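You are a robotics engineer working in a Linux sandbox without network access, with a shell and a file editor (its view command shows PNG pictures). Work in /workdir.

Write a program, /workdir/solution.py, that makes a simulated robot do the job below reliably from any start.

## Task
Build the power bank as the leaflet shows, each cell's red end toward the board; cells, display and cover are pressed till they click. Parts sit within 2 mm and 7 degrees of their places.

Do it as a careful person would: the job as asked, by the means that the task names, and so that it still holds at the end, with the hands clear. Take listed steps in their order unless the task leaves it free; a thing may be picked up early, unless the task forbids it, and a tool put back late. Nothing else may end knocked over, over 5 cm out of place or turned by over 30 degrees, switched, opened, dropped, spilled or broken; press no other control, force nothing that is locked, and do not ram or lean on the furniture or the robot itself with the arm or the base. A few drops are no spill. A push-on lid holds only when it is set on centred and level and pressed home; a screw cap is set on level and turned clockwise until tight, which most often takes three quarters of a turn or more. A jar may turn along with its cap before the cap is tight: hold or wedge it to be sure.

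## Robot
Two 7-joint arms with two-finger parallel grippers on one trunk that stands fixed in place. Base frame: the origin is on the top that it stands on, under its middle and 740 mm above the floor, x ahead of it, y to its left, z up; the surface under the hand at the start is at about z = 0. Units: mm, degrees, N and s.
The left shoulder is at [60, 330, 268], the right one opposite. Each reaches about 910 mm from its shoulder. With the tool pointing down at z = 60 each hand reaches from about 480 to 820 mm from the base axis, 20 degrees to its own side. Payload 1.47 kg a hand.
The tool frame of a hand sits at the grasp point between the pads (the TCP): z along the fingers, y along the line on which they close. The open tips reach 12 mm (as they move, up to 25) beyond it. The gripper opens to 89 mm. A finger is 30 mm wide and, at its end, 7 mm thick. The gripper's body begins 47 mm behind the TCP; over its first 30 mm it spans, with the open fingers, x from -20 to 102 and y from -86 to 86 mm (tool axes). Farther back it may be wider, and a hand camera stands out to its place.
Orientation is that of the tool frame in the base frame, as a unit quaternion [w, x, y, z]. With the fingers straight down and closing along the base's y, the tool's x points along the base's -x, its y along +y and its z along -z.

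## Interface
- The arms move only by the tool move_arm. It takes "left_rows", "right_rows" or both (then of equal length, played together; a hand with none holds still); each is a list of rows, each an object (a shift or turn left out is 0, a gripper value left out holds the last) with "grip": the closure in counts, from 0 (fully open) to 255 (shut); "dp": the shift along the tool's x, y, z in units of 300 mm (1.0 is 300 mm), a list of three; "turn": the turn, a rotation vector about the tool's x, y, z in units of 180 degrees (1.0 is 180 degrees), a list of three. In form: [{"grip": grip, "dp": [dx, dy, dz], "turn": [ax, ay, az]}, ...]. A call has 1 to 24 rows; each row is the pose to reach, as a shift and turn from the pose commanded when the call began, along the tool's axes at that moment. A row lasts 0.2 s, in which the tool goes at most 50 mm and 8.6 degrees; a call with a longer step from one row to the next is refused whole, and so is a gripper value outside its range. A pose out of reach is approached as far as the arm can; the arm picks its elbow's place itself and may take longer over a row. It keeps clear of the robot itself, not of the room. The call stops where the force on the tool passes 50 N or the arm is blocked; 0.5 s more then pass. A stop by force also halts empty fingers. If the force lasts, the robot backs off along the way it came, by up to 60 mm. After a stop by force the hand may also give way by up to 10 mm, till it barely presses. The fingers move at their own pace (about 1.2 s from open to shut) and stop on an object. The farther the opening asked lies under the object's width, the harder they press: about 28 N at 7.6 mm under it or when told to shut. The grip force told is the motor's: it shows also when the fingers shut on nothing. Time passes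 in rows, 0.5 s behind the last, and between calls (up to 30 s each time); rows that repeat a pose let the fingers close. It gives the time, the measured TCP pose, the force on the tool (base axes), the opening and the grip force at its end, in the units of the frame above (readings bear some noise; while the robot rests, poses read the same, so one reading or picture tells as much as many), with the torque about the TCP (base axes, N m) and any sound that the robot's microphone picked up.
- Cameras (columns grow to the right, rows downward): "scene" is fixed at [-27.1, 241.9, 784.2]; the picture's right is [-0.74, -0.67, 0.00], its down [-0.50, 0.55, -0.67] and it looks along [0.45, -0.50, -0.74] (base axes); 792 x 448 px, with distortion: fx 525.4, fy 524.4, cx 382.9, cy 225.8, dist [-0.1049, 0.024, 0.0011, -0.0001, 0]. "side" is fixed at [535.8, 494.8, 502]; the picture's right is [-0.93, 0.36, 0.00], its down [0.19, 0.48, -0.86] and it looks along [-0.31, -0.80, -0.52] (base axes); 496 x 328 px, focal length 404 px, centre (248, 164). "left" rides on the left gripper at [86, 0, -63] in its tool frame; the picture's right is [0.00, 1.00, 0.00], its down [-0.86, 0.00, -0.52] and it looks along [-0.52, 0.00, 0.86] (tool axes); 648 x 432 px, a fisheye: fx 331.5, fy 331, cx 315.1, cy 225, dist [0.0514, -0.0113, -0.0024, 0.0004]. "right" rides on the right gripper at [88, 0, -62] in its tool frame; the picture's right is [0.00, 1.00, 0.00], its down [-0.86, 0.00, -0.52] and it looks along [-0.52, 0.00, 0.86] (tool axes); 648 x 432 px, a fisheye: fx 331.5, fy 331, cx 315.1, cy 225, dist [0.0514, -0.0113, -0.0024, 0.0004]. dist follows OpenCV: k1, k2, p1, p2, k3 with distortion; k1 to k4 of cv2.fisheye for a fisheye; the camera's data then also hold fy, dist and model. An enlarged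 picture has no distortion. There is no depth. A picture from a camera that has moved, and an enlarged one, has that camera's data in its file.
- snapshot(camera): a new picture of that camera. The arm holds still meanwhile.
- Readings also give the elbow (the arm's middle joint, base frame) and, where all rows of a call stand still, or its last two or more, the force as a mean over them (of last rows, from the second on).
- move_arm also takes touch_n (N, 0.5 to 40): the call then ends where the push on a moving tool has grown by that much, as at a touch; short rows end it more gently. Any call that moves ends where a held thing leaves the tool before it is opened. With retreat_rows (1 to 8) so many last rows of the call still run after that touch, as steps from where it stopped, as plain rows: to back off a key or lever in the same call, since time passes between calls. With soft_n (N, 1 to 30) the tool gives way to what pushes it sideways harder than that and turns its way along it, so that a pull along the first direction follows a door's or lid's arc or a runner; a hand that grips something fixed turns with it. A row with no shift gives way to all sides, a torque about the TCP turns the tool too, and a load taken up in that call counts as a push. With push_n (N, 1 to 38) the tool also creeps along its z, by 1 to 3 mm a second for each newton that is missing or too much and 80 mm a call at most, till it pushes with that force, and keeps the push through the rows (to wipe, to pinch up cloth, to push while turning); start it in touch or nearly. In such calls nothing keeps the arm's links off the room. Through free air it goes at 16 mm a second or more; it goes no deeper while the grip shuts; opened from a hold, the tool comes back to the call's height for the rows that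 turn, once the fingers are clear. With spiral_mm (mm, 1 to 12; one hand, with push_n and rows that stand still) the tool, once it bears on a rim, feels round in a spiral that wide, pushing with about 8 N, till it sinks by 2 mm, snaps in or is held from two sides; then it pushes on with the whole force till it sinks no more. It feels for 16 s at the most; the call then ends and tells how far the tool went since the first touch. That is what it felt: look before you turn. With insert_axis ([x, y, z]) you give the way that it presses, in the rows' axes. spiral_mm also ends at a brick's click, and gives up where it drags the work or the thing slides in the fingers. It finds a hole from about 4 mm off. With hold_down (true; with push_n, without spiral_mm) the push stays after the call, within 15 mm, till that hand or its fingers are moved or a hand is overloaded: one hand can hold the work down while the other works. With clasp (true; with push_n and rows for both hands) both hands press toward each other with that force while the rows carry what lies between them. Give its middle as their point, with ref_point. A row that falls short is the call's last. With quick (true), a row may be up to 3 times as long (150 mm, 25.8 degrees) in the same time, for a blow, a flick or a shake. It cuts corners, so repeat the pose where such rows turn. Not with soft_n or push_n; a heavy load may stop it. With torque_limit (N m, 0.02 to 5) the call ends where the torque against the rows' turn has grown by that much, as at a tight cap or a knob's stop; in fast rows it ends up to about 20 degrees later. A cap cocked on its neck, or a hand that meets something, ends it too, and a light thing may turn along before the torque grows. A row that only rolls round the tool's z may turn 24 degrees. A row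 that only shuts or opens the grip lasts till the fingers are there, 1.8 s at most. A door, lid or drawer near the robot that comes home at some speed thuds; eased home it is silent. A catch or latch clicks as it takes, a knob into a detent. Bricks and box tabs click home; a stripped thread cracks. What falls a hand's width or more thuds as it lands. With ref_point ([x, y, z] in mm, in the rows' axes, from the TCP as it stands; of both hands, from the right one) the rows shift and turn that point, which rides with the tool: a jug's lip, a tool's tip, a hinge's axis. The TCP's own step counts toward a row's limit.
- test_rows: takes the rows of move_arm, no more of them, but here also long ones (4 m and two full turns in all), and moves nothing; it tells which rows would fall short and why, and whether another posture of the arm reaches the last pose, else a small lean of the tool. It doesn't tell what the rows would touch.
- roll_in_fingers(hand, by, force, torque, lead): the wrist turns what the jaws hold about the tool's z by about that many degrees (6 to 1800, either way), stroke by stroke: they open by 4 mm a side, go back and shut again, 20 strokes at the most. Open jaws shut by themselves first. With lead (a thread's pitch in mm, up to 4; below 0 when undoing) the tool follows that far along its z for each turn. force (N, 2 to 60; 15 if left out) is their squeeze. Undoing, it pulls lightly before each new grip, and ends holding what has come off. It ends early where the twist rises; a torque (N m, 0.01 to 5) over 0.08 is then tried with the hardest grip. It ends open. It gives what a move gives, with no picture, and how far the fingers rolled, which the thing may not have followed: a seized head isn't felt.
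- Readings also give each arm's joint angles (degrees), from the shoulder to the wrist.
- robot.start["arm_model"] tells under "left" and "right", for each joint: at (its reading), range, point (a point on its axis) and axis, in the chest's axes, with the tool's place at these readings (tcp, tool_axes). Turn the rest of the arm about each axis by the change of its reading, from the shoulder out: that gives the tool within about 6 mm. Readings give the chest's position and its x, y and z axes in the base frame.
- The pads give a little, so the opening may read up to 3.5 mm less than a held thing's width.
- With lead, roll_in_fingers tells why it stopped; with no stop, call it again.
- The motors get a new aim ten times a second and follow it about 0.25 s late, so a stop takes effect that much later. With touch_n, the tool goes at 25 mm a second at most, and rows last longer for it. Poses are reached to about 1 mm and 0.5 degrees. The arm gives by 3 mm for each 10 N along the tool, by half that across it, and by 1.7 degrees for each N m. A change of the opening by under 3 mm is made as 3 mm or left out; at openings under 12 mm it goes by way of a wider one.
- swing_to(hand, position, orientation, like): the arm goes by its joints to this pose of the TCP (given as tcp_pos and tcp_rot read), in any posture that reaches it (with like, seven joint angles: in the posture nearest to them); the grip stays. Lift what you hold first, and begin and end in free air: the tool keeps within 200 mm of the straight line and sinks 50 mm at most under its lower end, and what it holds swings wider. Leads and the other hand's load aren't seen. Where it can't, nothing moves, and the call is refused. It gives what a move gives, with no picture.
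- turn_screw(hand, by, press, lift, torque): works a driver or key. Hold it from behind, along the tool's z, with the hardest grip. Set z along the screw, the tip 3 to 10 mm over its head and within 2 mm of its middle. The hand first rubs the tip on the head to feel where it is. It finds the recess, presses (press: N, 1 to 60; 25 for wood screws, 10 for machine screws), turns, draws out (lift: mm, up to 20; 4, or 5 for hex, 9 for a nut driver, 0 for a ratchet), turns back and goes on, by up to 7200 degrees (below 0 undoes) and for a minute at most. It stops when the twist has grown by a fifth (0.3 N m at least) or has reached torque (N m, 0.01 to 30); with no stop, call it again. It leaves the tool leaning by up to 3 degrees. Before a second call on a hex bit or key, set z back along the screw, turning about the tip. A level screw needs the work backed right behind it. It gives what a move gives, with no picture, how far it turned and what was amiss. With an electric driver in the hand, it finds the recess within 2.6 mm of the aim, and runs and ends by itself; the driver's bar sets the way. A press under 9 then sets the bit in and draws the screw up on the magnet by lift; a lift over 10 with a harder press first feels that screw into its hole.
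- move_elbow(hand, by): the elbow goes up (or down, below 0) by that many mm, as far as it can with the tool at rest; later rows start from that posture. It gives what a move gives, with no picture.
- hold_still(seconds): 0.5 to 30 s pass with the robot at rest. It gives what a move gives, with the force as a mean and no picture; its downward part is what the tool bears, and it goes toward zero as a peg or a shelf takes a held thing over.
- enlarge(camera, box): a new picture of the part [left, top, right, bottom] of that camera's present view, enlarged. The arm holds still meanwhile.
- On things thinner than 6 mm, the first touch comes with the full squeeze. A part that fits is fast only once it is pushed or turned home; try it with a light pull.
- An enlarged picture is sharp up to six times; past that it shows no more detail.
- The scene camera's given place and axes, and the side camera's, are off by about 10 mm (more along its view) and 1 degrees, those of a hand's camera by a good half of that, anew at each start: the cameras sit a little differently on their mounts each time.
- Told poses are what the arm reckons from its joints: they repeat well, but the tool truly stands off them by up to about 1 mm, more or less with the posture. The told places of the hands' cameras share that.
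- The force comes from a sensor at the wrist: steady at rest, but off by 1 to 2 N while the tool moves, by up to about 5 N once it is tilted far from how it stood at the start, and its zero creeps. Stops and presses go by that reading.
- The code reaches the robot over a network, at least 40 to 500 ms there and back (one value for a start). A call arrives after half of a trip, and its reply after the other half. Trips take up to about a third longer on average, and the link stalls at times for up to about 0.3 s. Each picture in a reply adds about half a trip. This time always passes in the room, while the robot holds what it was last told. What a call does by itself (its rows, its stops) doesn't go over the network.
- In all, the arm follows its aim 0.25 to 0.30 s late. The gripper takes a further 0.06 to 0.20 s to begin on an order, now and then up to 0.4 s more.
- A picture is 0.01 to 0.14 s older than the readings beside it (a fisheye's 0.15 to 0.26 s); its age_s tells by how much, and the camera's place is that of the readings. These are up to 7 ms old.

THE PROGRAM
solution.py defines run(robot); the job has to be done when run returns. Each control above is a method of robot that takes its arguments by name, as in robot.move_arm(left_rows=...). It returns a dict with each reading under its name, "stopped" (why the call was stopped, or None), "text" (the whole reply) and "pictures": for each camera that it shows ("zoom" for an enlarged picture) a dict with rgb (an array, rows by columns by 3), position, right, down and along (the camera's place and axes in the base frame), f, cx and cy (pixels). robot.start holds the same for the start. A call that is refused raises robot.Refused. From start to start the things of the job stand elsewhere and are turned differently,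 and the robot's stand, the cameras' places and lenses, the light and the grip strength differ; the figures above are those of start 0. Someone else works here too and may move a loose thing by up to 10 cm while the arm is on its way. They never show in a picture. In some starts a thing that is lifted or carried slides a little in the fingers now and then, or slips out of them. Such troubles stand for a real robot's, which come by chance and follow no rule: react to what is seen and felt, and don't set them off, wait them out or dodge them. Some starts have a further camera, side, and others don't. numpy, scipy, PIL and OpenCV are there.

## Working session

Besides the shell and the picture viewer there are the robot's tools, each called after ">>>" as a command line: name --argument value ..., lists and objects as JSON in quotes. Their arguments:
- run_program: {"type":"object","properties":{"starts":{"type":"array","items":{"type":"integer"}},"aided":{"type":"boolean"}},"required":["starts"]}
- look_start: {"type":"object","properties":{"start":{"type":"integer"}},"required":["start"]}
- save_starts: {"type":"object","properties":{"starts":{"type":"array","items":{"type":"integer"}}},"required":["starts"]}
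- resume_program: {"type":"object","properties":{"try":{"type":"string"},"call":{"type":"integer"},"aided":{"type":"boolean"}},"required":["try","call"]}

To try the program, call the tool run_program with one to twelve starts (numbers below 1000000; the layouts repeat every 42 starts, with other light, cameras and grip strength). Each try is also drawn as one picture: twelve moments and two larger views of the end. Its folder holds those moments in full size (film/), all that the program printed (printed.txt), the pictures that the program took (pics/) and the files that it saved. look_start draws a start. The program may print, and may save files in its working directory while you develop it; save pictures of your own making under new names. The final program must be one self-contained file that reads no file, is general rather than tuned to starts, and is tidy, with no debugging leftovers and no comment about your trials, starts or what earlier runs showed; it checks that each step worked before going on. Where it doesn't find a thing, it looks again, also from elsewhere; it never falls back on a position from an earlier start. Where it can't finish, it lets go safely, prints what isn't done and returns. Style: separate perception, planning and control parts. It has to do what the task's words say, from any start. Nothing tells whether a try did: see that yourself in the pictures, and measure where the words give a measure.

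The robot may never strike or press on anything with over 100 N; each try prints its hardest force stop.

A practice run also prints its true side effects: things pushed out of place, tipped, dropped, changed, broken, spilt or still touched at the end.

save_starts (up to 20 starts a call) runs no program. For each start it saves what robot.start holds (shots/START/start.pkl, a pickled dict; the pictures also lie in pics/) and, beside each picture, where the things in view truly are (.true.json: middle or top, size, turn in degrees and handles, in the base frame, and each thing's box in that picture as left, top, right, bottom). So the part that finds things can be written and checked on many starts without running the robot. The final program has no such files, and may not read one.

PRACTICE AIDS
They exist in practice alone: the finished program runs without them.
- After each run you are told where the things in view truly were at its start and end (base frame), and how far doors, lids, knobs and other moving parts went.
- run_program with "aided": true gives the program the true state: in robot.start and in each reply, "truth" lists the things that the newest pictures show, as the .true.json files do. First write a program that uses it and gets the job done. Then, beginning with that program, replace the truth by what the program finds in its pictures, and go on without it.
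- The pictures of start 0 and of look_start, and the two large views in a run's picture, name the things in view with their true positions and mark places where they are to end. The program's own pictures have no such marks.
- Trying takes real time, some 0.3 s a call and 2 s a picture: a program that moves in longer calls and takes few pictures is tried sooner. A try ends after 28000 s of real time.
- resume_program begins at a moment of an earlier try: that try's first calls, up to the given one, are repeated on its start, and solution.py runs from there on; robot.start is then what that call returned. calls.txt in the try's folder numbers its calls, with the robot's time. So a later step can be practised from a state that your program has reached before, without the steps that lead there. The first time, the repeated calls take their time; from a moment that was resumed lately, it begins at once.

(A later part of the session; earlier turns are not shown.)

```bash
cd /workdir && sed -n 1,420p src/j_task.py
```

```text
# ======================================================================== task

class Scout:
    """Finds the things with the hand camera and keeps track of where they lie."""
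    SHAPES = (CASE, COVER, CELL, BOARD, DISPLAY)
    SMALL = (BOARD, DISPLAY)
    VANTAGES = ((45, 340, 300, 0), (25, 340, 320, 45), (0, 340, 300, 0), (50, 380, 320, 35),
                (0, 340, 320, 40), (70, 330, 280, 0), (-15, 280, 280, 0))

    def __init__(self, pilot):
        self.pilot, self.hand, self.planner = pilot, pilot.hand, pilot.planner
        self.ground, self.leaflet_score = Ground(), 0.0
        self.loose = []      # the things on the bench, the case among them
        self.built = []      # the parts in the case: each shape with its place there
        self.reviews = []    # the tool poses from which troubles were looked into
        self.mirages = []    # the poses of finds that did not bear a closer look
        self.handled = set()    # the shapes of things that were reached for, and so may have fallen over

    # ---- what is known

    def known(self, *shapes):
        return [thing for thing in self.loose if thing.shape in shapes]

    @property
    def case(self):
        if not self.known(CASE):
            raise Trouble('the case is out of sight')
        return self.known(CASE)[0]

    def things(self, without=None):
        """All that lies on the bench; without the case, also without what is in it."""
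        loose = [thing for thing in self.loose if thing is not without]
        return (*loose, *(Thing(shape, case.pose @ place) for case in loose if case.shape is CASE
                          for shape, place in self.built))

    def lacking(self, shape):
        """How many things of a shape are still to be found."""
        needed = [CASE, *(part for part, _ in STEPS[len(self.built):])].count(shape)
        lies = (shape, *shape.fallen)
        return max(0, needed - len(self.known(*lies)) - (self.pilot.load.shape in lies))

    def doubles(self, shape, place, but=None):
        """Whether another thing of this shape is already known to lie there."""
        return any(thing.shape is shape and distance(thing.pose, place) < 12 for thing in self.things(but))

    def looks(self, shape):
        """A shape as it looks by now."""
        return Case(self.built) if shape is CASE else shape

    # ---- looking from where the hand is

    def close_up(self, shape, place, margin, subject=None):
        """An enlarged picture of a thing that knows what else may hide it."""
        view = self.hand.zoom(apply(place, shape.outline()), margin)
        if view is not None:
            others = list(self.things(subject))
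            if self.pilot.held not in (None, subject):
                others.append(self.pilot.carried)
            view.blockers += [(thing.pose, *box) for thing in others for box in thing.shape.solids()]
        return view

    def refit(self, thing):
        """Measure a thing anew. Gives None if too little of it is in view; forgets it if it is gone."""
        view, looks = self.close_up(thing.shape, thing.pose, 14, thing), self.looks(thing.shape)
        if view is None or len(visible_edges(view, looks, thing.pose)[0]) < 50:
            return None
        fit = fit_lying(view, looks, thing.pose, 3, 3)
        if not fit.good(looks.evidence) or self.doubles(thing.shape, fit.pose, thing):
            self.loose.remove(thing)
            return False
        thing.pose = fit.pose
        if thing.shape is BOARD and any(lies_on(thing, case) for case in self.known(CASE)):
            thing.pose = shifted(fit.pose, Board.GLARE * unit(fit.pose[:3, 3] - view.pose[:3, 3]))
        return True

    def confirm(self, thing, unseen_too=False):
        """Measure a thing anew and make sure that it is still about where it was."""
        there = self.refit(thing)
        if not (unseen_too if there is None else there):
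            raise Trouble(f'the {thing.shape.name} is not seen where it was', thing)

    def refit_held(self):
        """Measure how the held part sits in the fingers; tells whether that could be made out."""
        self.hand.settle()
        self.pilot.check_hold()
        held, guess = self.pilot.held, self.pilot.carried.pose
        fit = fit_held(self.close_up(held.shape, guess, 10, held), held.shape, guess, int(abs(held.place[1, 1]) > 0.7))
        if fit.good(0.5):
            held.place = inverse(self.hand.pose) @ fit.pose
        return fit.good(0.5)

    def in_sight(self, view, points):
        """Which points lie on the bench, and not under or behind the leaflet."""
        room = self.planner.room
        seen = (box_distance(points, np.eye(4), (*BENCH[0], -99), (*BENCH[1], 99)) < 8) & (room.base_gap(points) > -3)
        if room.leaflet:
            sheet = room.leaflet.pose @ Leaflet.SHEET, (-225, 15, -12), (225, 335, -10)
            seen &= (room.leaflet.gap(points) > -6) & ~view.hidden(points, [sheet])
        return seen

    def scan(self, tint_map, shapes, anywhere):
        """Seek the lacking things by their colours: in the open, and then, if they may be anywhere, on other things."""
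        view = tint_map.view
        for on_things, shape in itertools.product((False, True)[:1 + anywhere], shapes):
            def allowed(points):
                return (self.in_sight(view, points) & apart(points, self.known(shape))
                        & (apart(points, self.things()) != on_things))

            strayed = anywhere or shape in self.handled
            for lies in (shape.fallen * (shape in self.handled), (shape,)):
                if lies and self.lacking(shape):
                    for guess, _ in tint_map.propose(lies[0], allowed, self.lacking(shape) + 2, strayed):
                        if self.lacking(shape) and apart(guess[None, :3, 3], self.known(shape))[0]:
                            self.examine(lies, on_top(view, lies[0], guess, self.things()) if on_things else guess)

    def examine(self, lies, guess):
        """Count a thing as found if a close-up bears out one of these shapes."""
        view, turn = self.close_up(lies[0], guess, 18), 12 * 30 / max(30, lies[0].high[0])
        fitter = fit_lying if self.hand.camera.calibrated else fit_roughly
        fits = {shape: fitter(view, self.looks(shape), guess, 8, turn) for shape in lies}
        for shape, fit in sorted(fits.items(), key=lambda entry: -entry[1].quality):
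            new = not self.doubles(shape, fit.pose) and all(distance(fit.pose, place) > 15 for place in self.mirages)
            if new and fit.good(shape.evidence + tilt_of(fit.pose) / 200) and colours_agree(view, shape, fit.pose):
                self.loose.append(Thing(shape, fit.pose))
                return

    def sweep(self, shapes, anywhere=False, spots=()):
        """Seek the lacking things from where the hand is; the small ones also round some spots and each other."""
        view = self.hand.snapshot()
        bench = bench_colour(view)
        tint_map = TintMap(view, bench)
        self.ground.add(tint_map)
        self.scan(tint_map, shapes, anywhere)
        if self.leaflet_score < 0.5:
            for place, score in tint_map.propose(LEAFLET, lambda points: points[:, 0] > 400, 1):
                if score > max(self.leaflet_score, 0.28):
                    self.planner.room.leaflet, self.leaflet_score = Thing(LEAFLET, place), score
        small = [shape for shape in shapes if shape in self.SMALL]
        for spot in [*spots, *(thing.middle for thing in self.loose if thing.shape in self.SMALL)]:
            if any(map(self.lacking, small)) and view.inside(view.project(spot), 30):
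                self.scan(TintMap(self.hand.zoom([spot], 105), bench), small, anywhere)

    # ---- looking from elsewhere

    def find(self, shapes, leaflet_score=0.0):
        """Go from vantage to vantage until all things of these shapes are found; gives the new finds."""
        before = list(self.loose)
        tiles = [(x, y, 5) for x in range(90, 600, 160) for y in range(-400, 180, 160)]
        for thorough, spot in itertools.product((False, True), self.VANTAGES):
            if not any(map(self.lacking, shapes)) and (thorough or self.leaflet_score >= leaflet_score):
                break
            if self.pilot.go_to_any([vantage(self.planner, *spot)], self.things()):
                self.sweep(shapes, thorough, tiles * thorough)
        missing = [shape.name for shape in shapes if self.lacking(shape)]
        if missing:
            self.mirages.clear()
            raise Trouble('not found: ' + ', '.join(missing), weight=5)
        return [thing for thing in self.loose if thing not in before]

    def regain(self, shapes):
        """Find those things of these shapes that were lost, and look closely at each."""
        finds = self.find(shapes)
        for thing in finds:
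            self.review(thing.middle)
        if any(map(self.lacking, shapes)):
            self.mirages += [thing.pose for thing in finds if thing not in self.loose]
            raise Trouble('a find does not bear a closer look')

    def review(self, point):
        """Look at what lies round a point, from a side not yet tried, and seek there what is lacking."""
        if not self.pilot.held:
            self.pilot.open_to(OPEN, self.things())
        point = np.r_[point[:2], 10]
        tools = [tool for tool in looks_at(self.planner, self.hand.mount, self.pilot.load, point, 190)
                 if not any(near(tool, old, 25) for old in self.reviews)]
        if self.pilot.go_to_any(sorted(tools[:9], key=lambda tool: angle_between(tool, self.hand.pose)),
                                self.things()):
            self.reviews.append(self.hand.pose)
            if any(map(self.lacking, self.SHAPES)):
                self.sweep(self.SHAPES, True, [point])
            if False in [self.refit(thing) for thing in list(self.loose) if thing.gap(point) < 50]:
                self.sweep(self.SHAPES, True, [point])

    def calibrate(self):
        """Learn how the camera sits on the hand, from views of the case from many sides."""
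        case, sightings = self.case, []
        for tool in most_varied(looks_at(self.planner, self.hand.mount, self.pilot.load, case.middle, 195), 8):
            if self.pilot.go_to_any([tool], self.things()):
                view = self.close_up(CASE, case.pose, 20, case)
                fit = fit_roughly(view, CASE, case.pose, 20, 4)
                if fit.good(0.8):
                    case.pose = fit.pose
                    sightings.append((view, fit.pose))
        if len(sightings) >= 5:
            case.pose, residual = calibrate(self.hand.camera, sightings)
            if residual < 2.5:
                self.hand.camera.calibrated = True
                self.ground, self.leaflet_score, self.loose = Ground(), 0.0, [case]
                return
        self.hand.camera.error[:] = 0
        self.loose.clear()
        raise Trouble('the views of the case disagree', weight=3)


class Builder:
    """Takes the leaflet's steps. Each pass does what the known state asks for, so troubles only cost a pass."""
    PLAIN_GRIP = 22.0    # a part that has no grip this plain is first laid somewhere else
    PATIENCE = 14        # troubles that one step may meet
    LEANS = (0, 10, 20, 30)

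    def __init__(self, robot):
        self.hand, self.spare = Hand(robot, 'right'), Hand(robot, 'left')
        arm, self.spare_arm = Arm(robot.start, 'right'), Arm(robot.start, 'left')
        self.planner = Planner(arm, Room(arm.shoulder, self.spare_arm.shoulder))
        self.pilot = Pilot(self.hand, self.planner)
        self.scout = Scout(self.pilot)
        self.checked_case, self.failed_grips = None, []
        self.clicks, self.silent_presses = 0, 0

    def build(self):
        """Tells whether all steps were done."""
        park(self.spare, self.spare_arm)
        scout, troubles, last = self.scout, 0, None
        while len(scout.built) < len(STEPS) and troubles <= self.PATIENCE:
            try:
                if last is not None:
                    self.recover(last)
                    last = None
                if self.advance(*self.step):
                    troubles, self.failed_grips, scout.reviews, scout.mirages = 0, [], [], []
            except Trouble as trouble:
                troubles, last = troubles + trouble.weight, trouble
                print(f'{self.step[0].name}: {trouble}')
        return len(scout.built) == len(STEPS)

    @property
    def step(self):
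        """The next part's shape and its seat in the case; the display's seat follows the board."""
        shape, seat = STEPS[len(self.scout.built)]
        if shape is DISPLAY:
            board = self.scout.built[0][1]
            seat = flat_pose(*board[:2, 3], Case.BOARD_SEAT[2, 3], yaw_of(board)) @ Board.DISPLAY_SEAT
        return shape, seat

    def advance(self, shape, seat):
        """Do the next thing toward a step; tells whether the step is done."""
        scout = self.scout
        if not self.hand.camera.calibrated:
            scout.find([CASE])
            scout.calibrate()
            scout.find(scout.SHAPES, 0.45)
        scout.regain([CASE] if self.pilot.held else scout.SHAPES)
        if self.pilot.held:
            if self.pilot.held.shape is shape:
                self.place(shape, seat)
            else:
                self.put_aside()
            return False
        for part in scout.known(shape):
            if self.rests_on(part, seat) and self.silent_presses < 3:
                self.press_home(part, seat)
                return True
        if shape is COVER and not scout.reviews:
            scout.review(scout.case.middle)
        fallen = scout.known(*shape.fallen)
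        if fallen:
            self.tip_over(fallen[0])
        else:
            self.make_case_workable()
            self.fetch(shape, seat)
        return False

    def recover(self, trouble):
        """Come clear of whatever the hand is near, and look into the trouble."""
        point = trouble.thing.middle if trouble.thing else self.hand.pose[:3, 3]
        low = self.hand.pose[2, 3] < 120
        if self.hand.pose[2, 3] < 65:
            self.pilot.back_off(CARRY if self.pilot.held else 35)
        if self.hand.camera.calibrated and (trouble.thing or low):
            self.scout.review(point)

    def finish(self):
        """Lay down what is still held and take the hand away."""
        try:
            if self.pilot.held:
                self.put_aside()
            self.pilot.go_to_any([raised(self.planner.hub, 100), self.planner.hub], self.scout.things())
        except Trouble as trouble:
            print(trouble)

    # ---- taking

    def plan(self, thing, releases, limit, hovering=False):
        tool = self.hand.pose
        grips = [grip for grip in all_grips(thing, tool, limit) if (not hovering or near(grip.hover, tool, 25))
                 and not any(near(grip.tool, failed, 5) for failed in self.failed_grips)]
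        return plan_transfer(self.planner, self.pilot.here, thing, grips, self.scout.things(thing), releases, hovering)

    @contextmanager
    def trying(self, grip):
        """A grip that meets trouble is not chosen again."""
        self.failed_grips.append(grip.tool)
        yield
        self.failed_grips.pop()

    def take(self, thing, releases, limit=np.inf):
        """Take a thing by a grip that suits one of releases(load); tells whether there was such a grip."""
        pilot, scout = self.pilot, self.scout
        for _ in range(3):
            plan = self.plan(thing, releases, limit)
            if plan is None:
                return False
            with self.trying(plan.grip):
                pilot.begin(plan.begin, scout.things())
                pilot.open_to(plan.grip.opening, scout.things())
                pilot.make(Move(plan.grip.hover, pilot.load, scout.things(), free=True))
            scout.confirm(thing)
            for other in list(scout.loose):
                if other is not thing and other.gap(apply(plan.grip.tool, (0, 0, 20))) < plan.grip.opening / 2 + 25:
                    scout.confirm(other, unseen_too=True)
            plan = self.plan(thing, releases, limit, hovering=True)
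            if plan:
                break
        else:
            raise Trouble(f'no grip of the {thing.shape.name} bears a closer look', thing)
        scout.handled.add(thing.shape)
        with self.trying(plan.grip):
            pilot.close_on(thing, plan.grip)
        scout.loose.remove(thing)
        pilot.back_off(CARRY)
        return True

    def fetch(self, shape, seat):
        """Take a part for its seat; an awkward one is laid in the open first."""
        def take_any(limit):
            return any(self.take(part, lambda load: self.seat_releases(load, seat, part), limit)
                       for part in self.choices(shape, seat))

        self.clicks, self.silent_presses = self.hand.clicks, 0
        if take_any(self.PLAIN_GRIP):
            return
        moved = any(map(self.move_away, self.choices(shape, seat)))
        if not ((moved and take_any(self.PLAIN_GRIP)) or take_any(np.inf)):
            self.make_room([*self.choices(shape, seat), Thing(shape, self.scout.case.pose @ seat)], 'take')

    def choices(self, shape, seat):
        """The parts for a seat, the nearest first; but if some lie on the case, only those."""
        case = self.scout.case
        parts = sorted(self.scout.known(shape), key=lambda part: distance(part.pose, case.pose @ seat))
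        return [part for part in parts if lies_on(part, case)] or parts

    def make_room(self, parts, purpose):
        """With no way to any of these parts, lay a thing elsewhere that hems one of them in."""
        self.failed_grips.clear()
        for part, thing in sorted(itertools.product(parts, self.scout.loose), key=lambda pair: spacing(*pair)):
            if spacing(part, thing) < 25 and apart(part.middle[None], [thing])[0] and self.move_away(thing):
                raise Trouble(f'the {thing.shape.name} was in the way', part)
        raise Trouble(f'there is no way to {purpose} the {parts[0].shape.name}', parts[0], 3)

    # ---- laying things elsewhere

    def spare_places(self, thing):
        return free_places(self.planner, thing, self.scout.things(thing), self.scout.ground)

    def take_for(self, thing, places):
        return self.take(thing, lambda load: set_down_poses(load, places, 1.2))

    def shift(self, thing, places):
        """Lay a thing at one of the places; tells whether there was a way to take it."""
        if not self.take_for(thing, places):
            return False
        self.lay_down(places)
        return True

    def move_away(self, thing):
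        """Lay a thing in the open; the case, where the hand can work at it."""
        places = self.spare_places(thing)
        if thing.shape is CASE:
            places = list(itertools.islice((place for place in places[:60] if workable(self.planner, place, 0)), 6))
        return self.shift(thing, places)

    def put_aside(self):
        self.lay_down(self.spare_places(self.pilot.carried))

    def lay_down(self, places):
        thing = self.set_down(places)
        self.scout.loose.append(thing)
        self.scout.confirm(thing)

    def set_down(self, places):
        """Lower the held thing at one of the places until it touches, and let go."""
        pilot, scout = self.pilot, self.scout
        scout.refit_held()
        stops = [raised(tool, 30) for tool in set_down_poses(pilot.held, places, -9)[:24]]
        if not pilot.go_to_any(stops, scout.things()):
            raise Trouble(f'there is no place for the {pilot.held.shape.name}')
        pilot.feel_to(raised(self.hand.pose, -35), 4.0)
        return pilot.let_go()

    def tip_over(self, part):
        """Turn a fallen part onto its next face. If the hand can't lean so far there, lay it across the arm first."""
        places, name = self.spare_places(part), part.shape.name
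        tipped = [place @ tip for place in places for tip in part.shape.tipped()]
        if self.take_for(part, tipped):
            raise Trouble(f'the {name} lay on a wrong face and was tipped over', self.set_down(tipped))
        outward = [place for place in places if abs(wrap(yaw_of(place) - self.planner.bearing(place[:3, 3]))) < 25]
        if self.shift(part, outward):
            raise Trouble(f'the {name} lies on a wrong face')
        self.make_room([part], 'turn')

    def make_case_workable(self):
        """Lay the case elsewhere if the hand has no room to work at it."""
        case = self.scout.case
        if self.checked_case is None or distance(self.checked_case, case.pose) > 10:
            if not any(workable(self.planner, case.pose, lean) for lean in (0, self.LEANS[-1])):
                self.move_away(case)
            self.checked_case = self.scout.case.pose
```

```bash
cd /workdir && sed -n 420,520p src/j_task.py; cat src/h_grips.py src/i_hand.py
```

```text
    # ---- building in

    def seat_releases(self, load, seat, part=None):
        return seat_releases(self.planner, load, self.scout.case.pose @ seat, self.scout.things(part))

    def place(self, shape, seat):
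        """Bring the held part over its seat, line it up by sight, lower it and let go."""
        pilot, scout = self.pilot, self.scout
        if not any(self.lower(shape, seat) for _ in range(3)):
            self.begin_anew(f'the {shape.name} does not go down into its seat')
        part = pilot.let_go()
        scout.loose.append(part)
        if shape is not COVER:
            scout.confirm(scout.case)
        part.pose = scout.case.pose @ raised(seat, shape.proud)
        scout.confirm(part)
        if not self.rests_on(part, seat):
            raise Trouble(f'the {shape.name} lies askew', part)

    def lower(self, shape, seat):
        """One attempt to lower the held part onto its seat; tells whether it got there."""
        pilot, scout = self.pilot, self.scout
        # The cover would hide the case, so it stops beside it for the look.
        asides = np.outer((72, -72) if shape is COVER else (0,), scout.case.pose[:3, 1])
        stops = [raised(shifted(tool, aside), CARRY) for tool in self.seat_releases(pilot.held, seat)
                 for aside in asides]
        if not pilot.go_to_any(stops, scout.things()):
            self.begin_anew(f'there is no way to the seat of the {shape.name}')
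        self.look_at_held()
        scout.confirm(scout.case)
        pilot.make(Move(raised(self.release(seat), 8), pilot.held, scout.things(), free=shape is COVER))
        self.look_at_held()
        if shape is not COVER:
            scout.confirm(scout.case)
        release = self.release(seat)
        pilot.slide(raised(release, 4), 3.0)
        return pilot.feel_to(raised(release, -0.3), 4.0, 1.5) < shape.play[2]

    def begin_anew(self, reason):
        """Lay the held part aside, so that it can be taken in a better way."""
        self.put_aside()
        raise Trouble(reason, self.scout.case)

    def look_at_held(self):
        if not self.scout.refit_held():
            self.begin_anew(f'the {self.pilot.held.shape.name} does not sit in the fingers as it should')

    def release(self, seat):
        releases = self.seat_releases(self.pilot.held, seat)
        if not releases:
            self.begin_anew('the fingers have no room at the seat')
        return min(releases, key=lambda tool: angle_between(tool, self.hand.pose))

    def rests_on(self, part, seat):
        off = difference(self.scout.case.pose @ seat, part.pose)
        off[2] -= np.clip(off[2], 0, part.shape.proud)
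        return np.all(np.abs(off) <= part.shape.play)

    def press_home(self, part, seat):
        """Press a resting part with the shut finger tips until it clicks, and count it as built in."""
        scout, shape = self.scout, part.shape
        found_home = self.silent_presses and difference(scout.case.pose @ seat, part.pose)[2] < shape.proud / 3
        if shape.presses and not found_home:
            self.press(Thing(shape, scout.case.pose @ raised(seat, shape.proud)))
            if self.hand.clicks == self.clicks:
                self.silent_presses += 1
                raise Trouble(f'the {shape.name} did not click', part)
        self.clicks, self.silent_presses = self.hand.clicks, 0
        scout.loose.remove(part)
        scout.built.append((shape, inverse(scout.case.pose) @ part.pose if shape is BOARD else seat))

    def press(self, part):
        """Press straight down on a part, harder each time, until there is a click."""
        pilot, hand, shape = self.pilot, self.hand, part.shape
        hand.set_width(0)
        if not any(pilot.go_to_any([raised(tool, 12) for tool in press_poses(part, hand.pose, lean)],
                                   self.scout.things()) for lean in self.LEANS):
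            raise Trouble(f'there is no way to press the {shape.name}', part, 3)
        touching = raised(hand.pose, -12)
        for force in shape.presses:
            pilot.slide(raised(touching, 3), 5.0)
            pilot.feel_to(raised(touching, -3 - shape.proud - 0.35 * force), force, 1.5)
            if hand.clicks > self.clicks:
                break
        pilot.slide(raised(touching, 12), 8.0)


def run(robot):
    builder = Builder(robot)
    try:
        done = builder.build()
    finally:
        builder.finish()
    left = [shape.name for shape, _ in STEPS[len(builder.scout.built):]]
    print('The power bank is built.' if done else 'Not built in: ' + ', '.join(left))


@dataclass(eq=False)
class Grip:
    """A tool pose that takes a part, and where the part then is in the tool frame."""
    hold: Hold
    tool: np.ndarray
    place: np.ndarray
    opening: float
    cost: float

    def back(self, length):
        return nudged(self.tool, (0, 0, -length, 0, 0, 0))

    @property
    def hover(self):
        return self.back(55)


def skewed_extent(shape, hold, skew):
    """How much farther a part reaches toward each finger when the hand is skewed against it."""
    half, length = hold.width / 2, shape.high[1 if hold.turn else 0]
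    c, s = np.cos(np.radians(skew)), abs(np.sin(np.radians(skew)))
    return round(min(half * c + length * s, (half + 15 * s) / c) - half)


def all_grips(thing, tool_now, limit):
    """The grips of a thing up to a cost, the plainest first; of equals, the one that the tool turns less for."""
    grips, shape = [], thing.shape
    for hold in shape.holds:
        back, across = pose((0, 0, -tip_reach(hold.width))), rot('z', hold.turn)
        askew = [(rot('x', roll) @ rot('z', skew), abs(roll) * (1 if roll in shape.rolls else 5) + 2 * abs(skew),
                  skewed_extent(shape, hold, skew)) for roll in hold.rolls for skew in hold.skews]
        for pitch, flip in itertools.product(np.arange(-hold.pitch, hold.pitch + 1, 10), (0, 180)):
            lean = rot('y', pitch)
            rotation = across @ lean @ rot('z', flip) @ DOWN
            # A leaning finger holds with its lower corner, which therefore comes near the middle.
            corner = 15 * np.sign(pitch) * (max(0.0, 1 - abs(pitch) / 40) * np.eye(3)[0] - lean[:, 0])
            sink = min(0.07 * abs(pitch), 2.4) * (shape.low[2] < 0)
            for (rank, level), offset in itertools.product(enumerate(hold.levels), hold.offsets):
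                tool = pose(across @ (corner + (offset, 0, level - sink)), rotation) @ back
                cost = hold.cost + 0.4 * abs(offset - hold.offsets[0]) + 0.6 * abs(pitch) + 5 * rank
                # The shutting fingers turn a skewed part about this point, till it is square to them.
                pivot, place = np.array((0 if hold.turn else offset, 0, 0)), inverse(tool)
                grips += [Grip(hold, thing.pose @ pose(pivot - turn @ pivot, turn) @ tool, place,
                               hold.width + 2 * (play + wider), cost + more + tight)
                          for turn, more, wider in askew for play, tight in ((5.5, 0), (2.7, 7))
                          if cost + more + tight <= limit]
    return sorted(grips, key=lambda grip: grip.cost - grip.tool[:3, 0] @ tool_now[:3, 0])


def clear_grips(planner, grips, others):
    """Those of the grips for which the hand has room, each with the swivels that reach it."""
    for first in range(0, len(grips), 120):
        batch, found = grips[first:first + 120], []
        for opening in {grip.opening for grip in batch}:
            group, load = [grip for grip in batch if grip.opening == opening], Load(opening)
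            margins = planner.hand_margins(np.array([grip.tool for grip in group]), load, others)[0]
            group = list(itertools.compress(group, margins.min(axis=1) >= 0))
            if group:
                found += zip(group, planner.reachable(np.array([grip.tool for grip in group]), load))
        yield from sorted((entry for entry in found if entry[1].any()), key=lambda entry: batch.index(entry[0]))


def release_width(width):
    return width + 4.5


def seat_releases(planner, load, seat, things):
    """Tool poses from which the held part can be let go onto its seat, the gentlest first."""
    shape, found = load.shape, []
    falls = np.arange(0, shape.drop + 0.1, 0.5)
    for roll in shape.rolls:
        tools = np.array([seat @ pose((0, 0, shape.proud + fall), rot('x', roll)) @ inverse(load.place)
                          for fall in falls])
        clear = planner.hand_margins(tools, Load(release_width(load.width)), things)[0].min(axis=1) >= 0
        if clear.any():
            found.append((falls[clear][0] + 0.5 * abs(roll), tools[clear][0]))
    return [tool for _, tool in sorted(found, key=lambda entry: entry[0])]


def free_places(planner, thing, others, ground):
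    """Poses at which a thing could lie well in reach and well apart from the others; on even ground first."""
    shape, spots = thing.shape, np.mgrid[160:460:20, -330:30:20].reshape(2, -1).T
    radii = np.linalg.norm(spots - planner.arm.shoulder[:2], axis=1)
    footprint = patch('', (shape.low[0] - 4, shape.high[0] + 4), (shape.low[1] - 12, shape.high[1] + 12), 0, (13, 5))[1]
    found = []
    for (x, y), turn in itertools.product(spots[(radii > 280) & (radii < 440)], (0, 30, -30, 60, -60, 90, -90, 180)):
        place = flat_pose(x, y, 1.5 - shape.low[2], yaw_of(thing.pose) + turn)
        points = apply(place, footprint)
        if all(other.gap(points).min() > 12 for other in others) and planner.room.gap(points).min() > 70:
            evenness = ground.evenness(points[thing.gap(points) > 10])
            found.append((distance(place, thing.pose) + 0.3 * abs(turn) - 3000 * min(evenness, 0.97), place))
    return [place for _, place in sorted(found, key=lambda entry: entry[0])]


def set_down_poses(load, places, clearance):
    """The tool poses that bring the held part to one of the places and leave the hand so high over the bench."""
    tools, spheres = np.reshape(places, (-1, 4, 4)) @ inverse(load.place), hand_spheres(load.width)
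    return tools[np.min(tools[:, 2, :3] @ spheres[:, :3].T + tools[:, 2, 3:] - spheres[:, 3], axis=1) > clearance]


def lies_on(part, case):
    """Whether some of a part is over the case."""
    points = apply(inverse(case.pose), np.r_[part.outline(), [part.middle]])
    return bool(np.any(np.all(np.abs(points[:, :2]) < np.array(case.shape.high[:2]) - 2, axis=1)))


def spacing(a, b):
    """About how far two things are apart."""
    low, high = a.shape.low, a.shape.high
    points = patch('', (low[0], high[0]), (low[1], high[1]), a.shape.middle[2], (9, 3))[1]
    return float(b.gap(apply(a.pose, points)).min())


def pick_moves(thing, grip, others, hovering):
    empty, held = Load(grip.opening), Load(grip.hold.width, thing.shape, grip.place)
    above = grip.back(APPROACH[0]) if hovering else grip.hover
    return [Move(above, empty, (thing, *others), free=not hovering), Move(grip.tool, empty, others),
            Move(raised(grip.tool, CARRY), held, others)]


def place_moves(load, release, others):
    return [Move(raised(release, 40), load, others, free=True), Move(release, load, others)]


@dataclass
class Transfer:
    begin: Beginning
    grip: Grip
    release: np.ndarray


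def plan_transfer(planner, here, thing, grips, others, releases, hovering):
    """A way to take a thing by one of the grips and bring it to one of releases(load).

    A hand that hovers already keeps its posture, and may use up some of the margins left for the unforeseen."""
    tried, slack = [], 5.0 * hovering
    for grip, swivels in clear_grips(planner, grips, others):
        if sum(angle_between(grip.tool, tool) < 1 for tool in tried) >= 2:
            continue
        load = Load(grip.hold.width, thing.shape, grip.place)
        goals = np.array(releases(load)[:24])
        goals = goals[planner.reachable(goals, load).any(axis=1)][:3] if len(goals) else goals
        if not len(goals):
            continue
        for begin in [here] if hovering else planner.beginnings(here, swivels):
            angles = planner.rehearse(begin.angles, begin.tool, pick_moves(thing, grip, others, hovering), slack)
            for goal in goals if angles is not None else ():
                lifted = raised(grip.tool, CARRY)
                if planner.rehearse(angles, lifted, place_moves(load, goal, others), slack) is not None:
                    return Transfer(begin, grip, goal)
        tried.append(grip.tool)
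        if len(tried) > 30:
            break
    return None


def press_poses(thing, tool_now, lean):
    """Tool poses that put the shut finger tips on the middle of a part; along it and least turned first.

    A leaning hand presses with the lower corner of its tips."""
    top = thing.pose @ pose((0, 0, thing.shape.high[2]))
    tools = [top @ pose(rotation=rot('z', turn) @ rot('y', tilt) @ DOWN) @ pose((15 * np.sign(tilt), 0, -tip_reach(0)))
             for turn in range(0, 360, 30) for tilt in {lean, -lean}]
    return sorted(tools, key=lambda tool: -tool[:3, 0] @ tool_now[:3, 0] - 9 * abs(tool[:3, 0] @ top[:3, 0]))


def workable(planner, place, lean):
    """Whether the hand can bring every part to a case at this pose and press it, leaning no more than so."""
    for shape, seat in STEPS:
        part = Thing(shape, place @ seat)
        grips = all_grips(part, planner.hub, 0.6 * lean + 1)
        if (next(clear_grips(planner, grips, ()), None) is None
                or not planner.reachable(np.array(press_poses(part, planner.hub, lean)), Load(0)).any()):
            return False
    return True


def look_pose(mount, point, distance_mm, heading, pitch=0.0, roll=0.0):
    """The tool pose from which the camera (at 'mount' in the tool frame) has a point in its middle."""
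    rotation = rot('z', heading) @ DOWN @ rot('y', pitch) @ rot('x', roll)
    return pose(point - rotation @ apply(mount, (0, 0, distance_mm)), rotation)


def looks_at(planner, mount, load, point, distance_mm):
    """The tool poses in reach from which the camera sees a point; the plainest first."""
    tools = np.array([look_pose(mount, point, distance_mm, 180 + planner.bearing(point) + turn, pitch, roll)
                      for pitch, roll in ((0, 0), (20, 0), (5, 20), (5, -20), (-15, 0), (35, 0))
                      for turn in (0, 35, -35, 70, -70, 105, -105, 140, -140)])
    return tools[planner.reachable(tools, load).any(axis=1)]


def most_varied(tools, count):
    """Some of the tool poses that differ most in their turn, in the order of their headings."""
    chosen = list(tools[:1])
    while len(chosen) < min(count, len(tools)):
        ways = np.array([np.r_[tool[:3, 0], 3 * tool[:3, 2]] for tool in (*chosen, *tools)])
        gaps = np.linalg.norm(ways[len(chosen):, None] - ways[:len(chosen)], axis=-1).min(axis=1)
        chosen.append(tools[gaps.argmax()])
    return sorted(chosen, key=lambda tool: wrap(course_of(tool)[3] - course_of(tools[0])[3]))


def vantage(planner, bearing, radius, height, pitch):
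    """A tool pose high over the bench, with the camera on the side away from the arm's base."""
    x, y, _ = planner.arm.shoulder + rot('z', bearing) @ (radius, 0, 0)
    return pose((x, y, height), rot('z', bearing + 180) @ DOWN @ rot('y', pitch))


# ======================================================================== control

class Trouble(Exception):
    """Something didn't go as planned; the step begins again with a fresh look, at the thing if one is named."""

    def __init__(self, message, thing=None, weight=1):
        super().__init__(message)
        self.thing, self.weight = thing, weight


class NoWay(Trouble):
    def __init__(self):
        super().__init__('there is no clear way')


class Hand:
    """One hand with its camera: its last readings, its moves and its pictures."""

    def __init__(self, robot, side):
        self.robot, self.side = robot, side
        self.camera, self.clicks, self.settled = Camera(), 0, True
        self._read(robot.start)
        self.lens = View(robot.snapshot(camera=side)['pictures'][side], self.camera)
        self.mount = inverse(self.pose) @ self.lens.told

    def _read(self, reply):
        w, x, y, z = reply[self.side + '_tcp_rot']
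        self.pose = pose(reply[self.side + '_tcp_pos'], Rotation.from_quat((x, y, z, w)).as_matrix())
        self.angles = np.array(reply[self.side + '_joint angles'], float)
        self.force = np.array(reply[self.side + '_wrist_force'], float)
        self.width, self.stopped = reply[self.side + '_width'], reply['stopped']
        self.clicks += any(word in str(reply.get('heard')) for word in ('snap', 'click'))

    def _call(self, control, **arguments):
        self.settled = False
        try:
            self._read(control(**arguments))
        except self.robot.Refused as refusal:
            raise Trouble(f'the robot refused a move: {refusal}') from None

    def _rows(self, rows, **options):
        self._call(self.robot.move_arm, **{self.side + '_rows': rows}, **options)

    def run(self, path, **options):
        """Go along tool poses that begin at the present one; tells whether nothing stopped the hand."""
        for first in range(1, len(path), 24):
            goals = path[first:first + 24]
            steps = [difference(self.pose, goal) for goal in goals]
            self._rows([{'dp': (step[:3] / 300).tolist(), 'turn': (step[3:] / 180).tolist()} for step in steps],
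                       **options)
            if self.stopped or distance(self.pose, goals[-1]) > 8 or angle_between(self.pose, goals[-1]) > 4:
                return False
        return True

    def set_width(self, width):
        self._rows([{'grip': int(np.clip(round(255 * (1 - width / OPEN)), 0, 255))}])

    def swing(self, tool, angles):
        x, y, z, w = Rotation.from_matrix(tool[:3, :3]).as_quat().tolist()
        self._call(self.robot.swing_to, hand=self.side, position=tool[:3, 3].tolist(),
                   orientation=[w, x, y, z], like=angles.tolist())

    def settle(self):
        if not self.settled:
            self._call(self.robot.hold_still, seconds=0.5)
            self.settled = True

    def _view(self, picture):
        view, half, tip = View(picture, self.camera), self.width / 2, tip_reach(self.width)
        for sign in (-1, 1):
            for inner, outer, low, high in ((1.2, 13, -40, tip + 1), (1.2, 36, -60, tip - 30)):
                ys = sorted((sign * (half + inner), sign * (half + outer)))
                view.blockers.append((self.pose, (-16.5, ys[0], low), (16.5, ys[1], high)))
        view.blockers.append((self.pose, (-21, -60, -120), (21, 60, -44)))
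        return view

    def snapshot(self):
        self.settle()
        return self._view(self.robot.snapshot(camera=self.side)['pictures'][self.side])

    def zoom(self, points, margin=6.0):
        """An enlarged picture round some points, which has 'margin' mm to spare; None if they're out of view."""
        self.settle()
        eye = nudged(self.pose @ self.mount, self.camera.error)
        pixels = self.lens.project(points, eye)
        spare = margin * self.lens.focal[0] / np.linalg.norm(np.mean(points, axis=0) - eye[:3, 3])
        low, high = np.maximum(pixels.min(axis=0) - spare, 0), np.minimum(pixels.max(axis=0) + spare, self.lens.size)
        if np.any(high - low < 8):
            return None
        size = np.minimum(max(108, *(high - low)), self.lens.size)
        corner = np.clip((low + high - size) / 2, 0, self.lens.size - size)
        box = np.r_[corner, corner + size].tolist()
        return self._view(self.robot.enlarge(camera=self.side, box=box)['pictures']['zoom'])


def park(hand, arm):
    """Raise the hand that isn't needed and swing it out to its own side."""
    begin = course_of(hand.pose)
    away = begin[:2] - arm.shoulder[:2]
    bearing, goal = np.degrees(np.arctan2(away[1], away[0])), 25.0
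    courses = [begin, np.r_[begin[:2] - 40 * unit(away), max(begin[2], 380), begin[3:]]]
    for share in (0.33, 0.67, 1):
        turn = share * (goal - bearing)
        radius = (1 - share) * (np.linalg.norm(away) - 40) + share * 330
        place = arm.shoulder + rot('z', bearing + turn) @ (radius, 0, 0)
        courses.append(np.r_[place[:2], 400, begin[3] + turn, 0, 0])
    return hand.run(path_through(courses))


class Pilot:
    """Moves the working hand along planned ways and knows what it holds."""
    PIECE = 10     # rows after which the arm's posture is checked
    SLACK = 5.0    # how much of the planner's margins may be used up on the way

    def __init__(self, hand, planner):
        self.hand, self.planner = hand, planner
        self.held = None

    @property
    def load(self):
        return self.held or Load(self.hand.width)

    @property
    def carried(self):
        return Thing(self.held.shape, self.hand.pose @ self.held.place)

    @property
    def here(self):
        return Beginning(self.hand.angles, self.hand.pose)

    def make(self, move):
        """Make a move piece by piece, and plan anew if the arm takes a posture from which the rest isn't clear."""
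        path = None
        for _ in range(40):
            if path is None or not self.is_clear(path, move.things):
                path = self.path_for(move)
            self.follow(path[:self.PIECE + 1])
            path = path[self.PIECE:]
            if len(path) < 2:
                return
        raise NoWay()

    def is_clear(self, path, things=()):
        return self.planner.first_clear(self.hand.angles, [path], self.load, things, self.SLACK) is not None

    def path_for(self, move):
        """A clear path for a move; a cornered elbow is swung free first."""
        hand, planner = self.hand, self.planner
        for _ in range(2):
            for slack in (0, self.SLACK):
                found = planner.path_for(hand.angles, hand.pose, move, slack)
                if found:
                    return found[0]
            way_out = move.free and planner.way_out(self.here, move, self.SLACK)
            if not way_out:
                break
            hand.swing(way_out.tool, way_out.angles)
            self.check_hold()
        raise NoWay()

    def follow(self, path):
        arrived = self.hand.run(path)
        self.check_hold()
        if not arrived:
            raise Trouble(self.hand.stopped or 'the arm fell short')

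    def slide(self, goal, stride):
        path = straight_path(self.hand.pose, goal, stride)
        if not self.is_clear(path):
            raise NoWay()
        self.follow(path)

    def begin(self, begin, things):
        """Take up a posture. The arm leaves out a small change of it, so that goes by way of another one."""
        hand = self.hand
        if begin.swing:
            self.make(Move(raised(begin.tool, 50), self.load, things, free=True))
            if np.abs(hand.angles - begin.angles).max() < 20:
                hand.swing(hand.pose, max(self.planner.hub_postures[:3], key=lambda to: abs(to[2] - hand.angles[2])))
            hand.swing(begin.tool, begin.angles)
            self.check_hold()

    def go_to_any(self, goals, things):
        """Go through free air to the first of these tool poses that can be reached; tells whether one could."""
        moves = [Move(goal, self.load, things, free=True) for goal in goals]
        for _ in range(3):
            found = self.planner.first_possible(self.here, moves)
            if found is None:
                break
            begin, index = found
            try:
                self.begin(begin, things)
                self.make(moves.pop(index))
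                return True
            except NoWay:
                continue
        return False

    def open_to(self, width, things):
        """Move the empty fingers; where they have no room for that, over the middle of the bench."""
        if abs(self.hand.width - width) > 1.5:
            if self.planner.hand_margins(self.hand.pose, Load(width), things)[0].min() < -1:
                self.make(Move(self.planner.hub, self.load, things, free=True))
            self.hand.set_width(width)

    def feel_to(self, goal, force, stride=2.0):
        """Go straight toward a pose until something is touched; tells how many mm are left."""
        self.hand.run(straight_path(self.hand.pose, goal, stride), touch_n=force)
        self.check_hold()
        return distance(self.hand.pose, goal) if self.hand.stopped else 0.0

    def back_off(self, length=45.0):
        """Draw the hand back as far as the arm has room: along the fingers if it is empty, else straight up."""
        tool = self.hand.pose
        path = straight_path(tool, raised(tool, length) if self.held else nudged(tool, (0, 0, -length, 0, 0, 0)), 8.0)
        while len(path) > 1 and not self.is_clear(path):
            path = path[:-1]
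        self.follow(path)

    def holds(self, width):
        return -3.5 < self.hand.width - width < 2.0

    def close_on(self, thing, grip):
        """From near the hover pose: go down round the thing and shut the fingers on it."""
        hand = self.hand
        if abs(hand.width - grip.opening) > 1.5:
            hand.set_width(grip.opening)
        self.follow(path_through(courses_through(hand.pose, *map(grip.back, APPROACH)), 12.0))
        if self.feel_to(grip.tool, 4.0, 2.5) > 2.5:
            raise Trouble(f'the fingers met something on the way to the {thing.shape.name}', thing)
        reached = hand.pose
        hand.set_width(grip.hold.width - 9)
        if not self.holds(grip.hold.width):
            shut = hand.width
            hand.set_width(grip.opening)
            raise Trouble(f'the fingers shut at {shut:.0f} mm, not on the {thing.shape.name}', thing)
        short = difference(reached, grip.tool)[:3] * (1, 0, 1)
        self.held = Load(grip.hold.width, thing.shape, shifted(grip.place, short))

    def check_hold(self):
        if self.held and not self.holds(self.held.width):
            lost, self.held = self.carried, None
            raise Trouble(f'the {lost.shape.name} slipped out of the fingers', lost)

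    def let_go(self):
        """Open the fingers a little and draw them back; gives the thing as it was left."""
        thing = self.carried
        self.hand.set_width(release_width(self.held.width))
        self.held = None
        self.back_off()
        return thing
```

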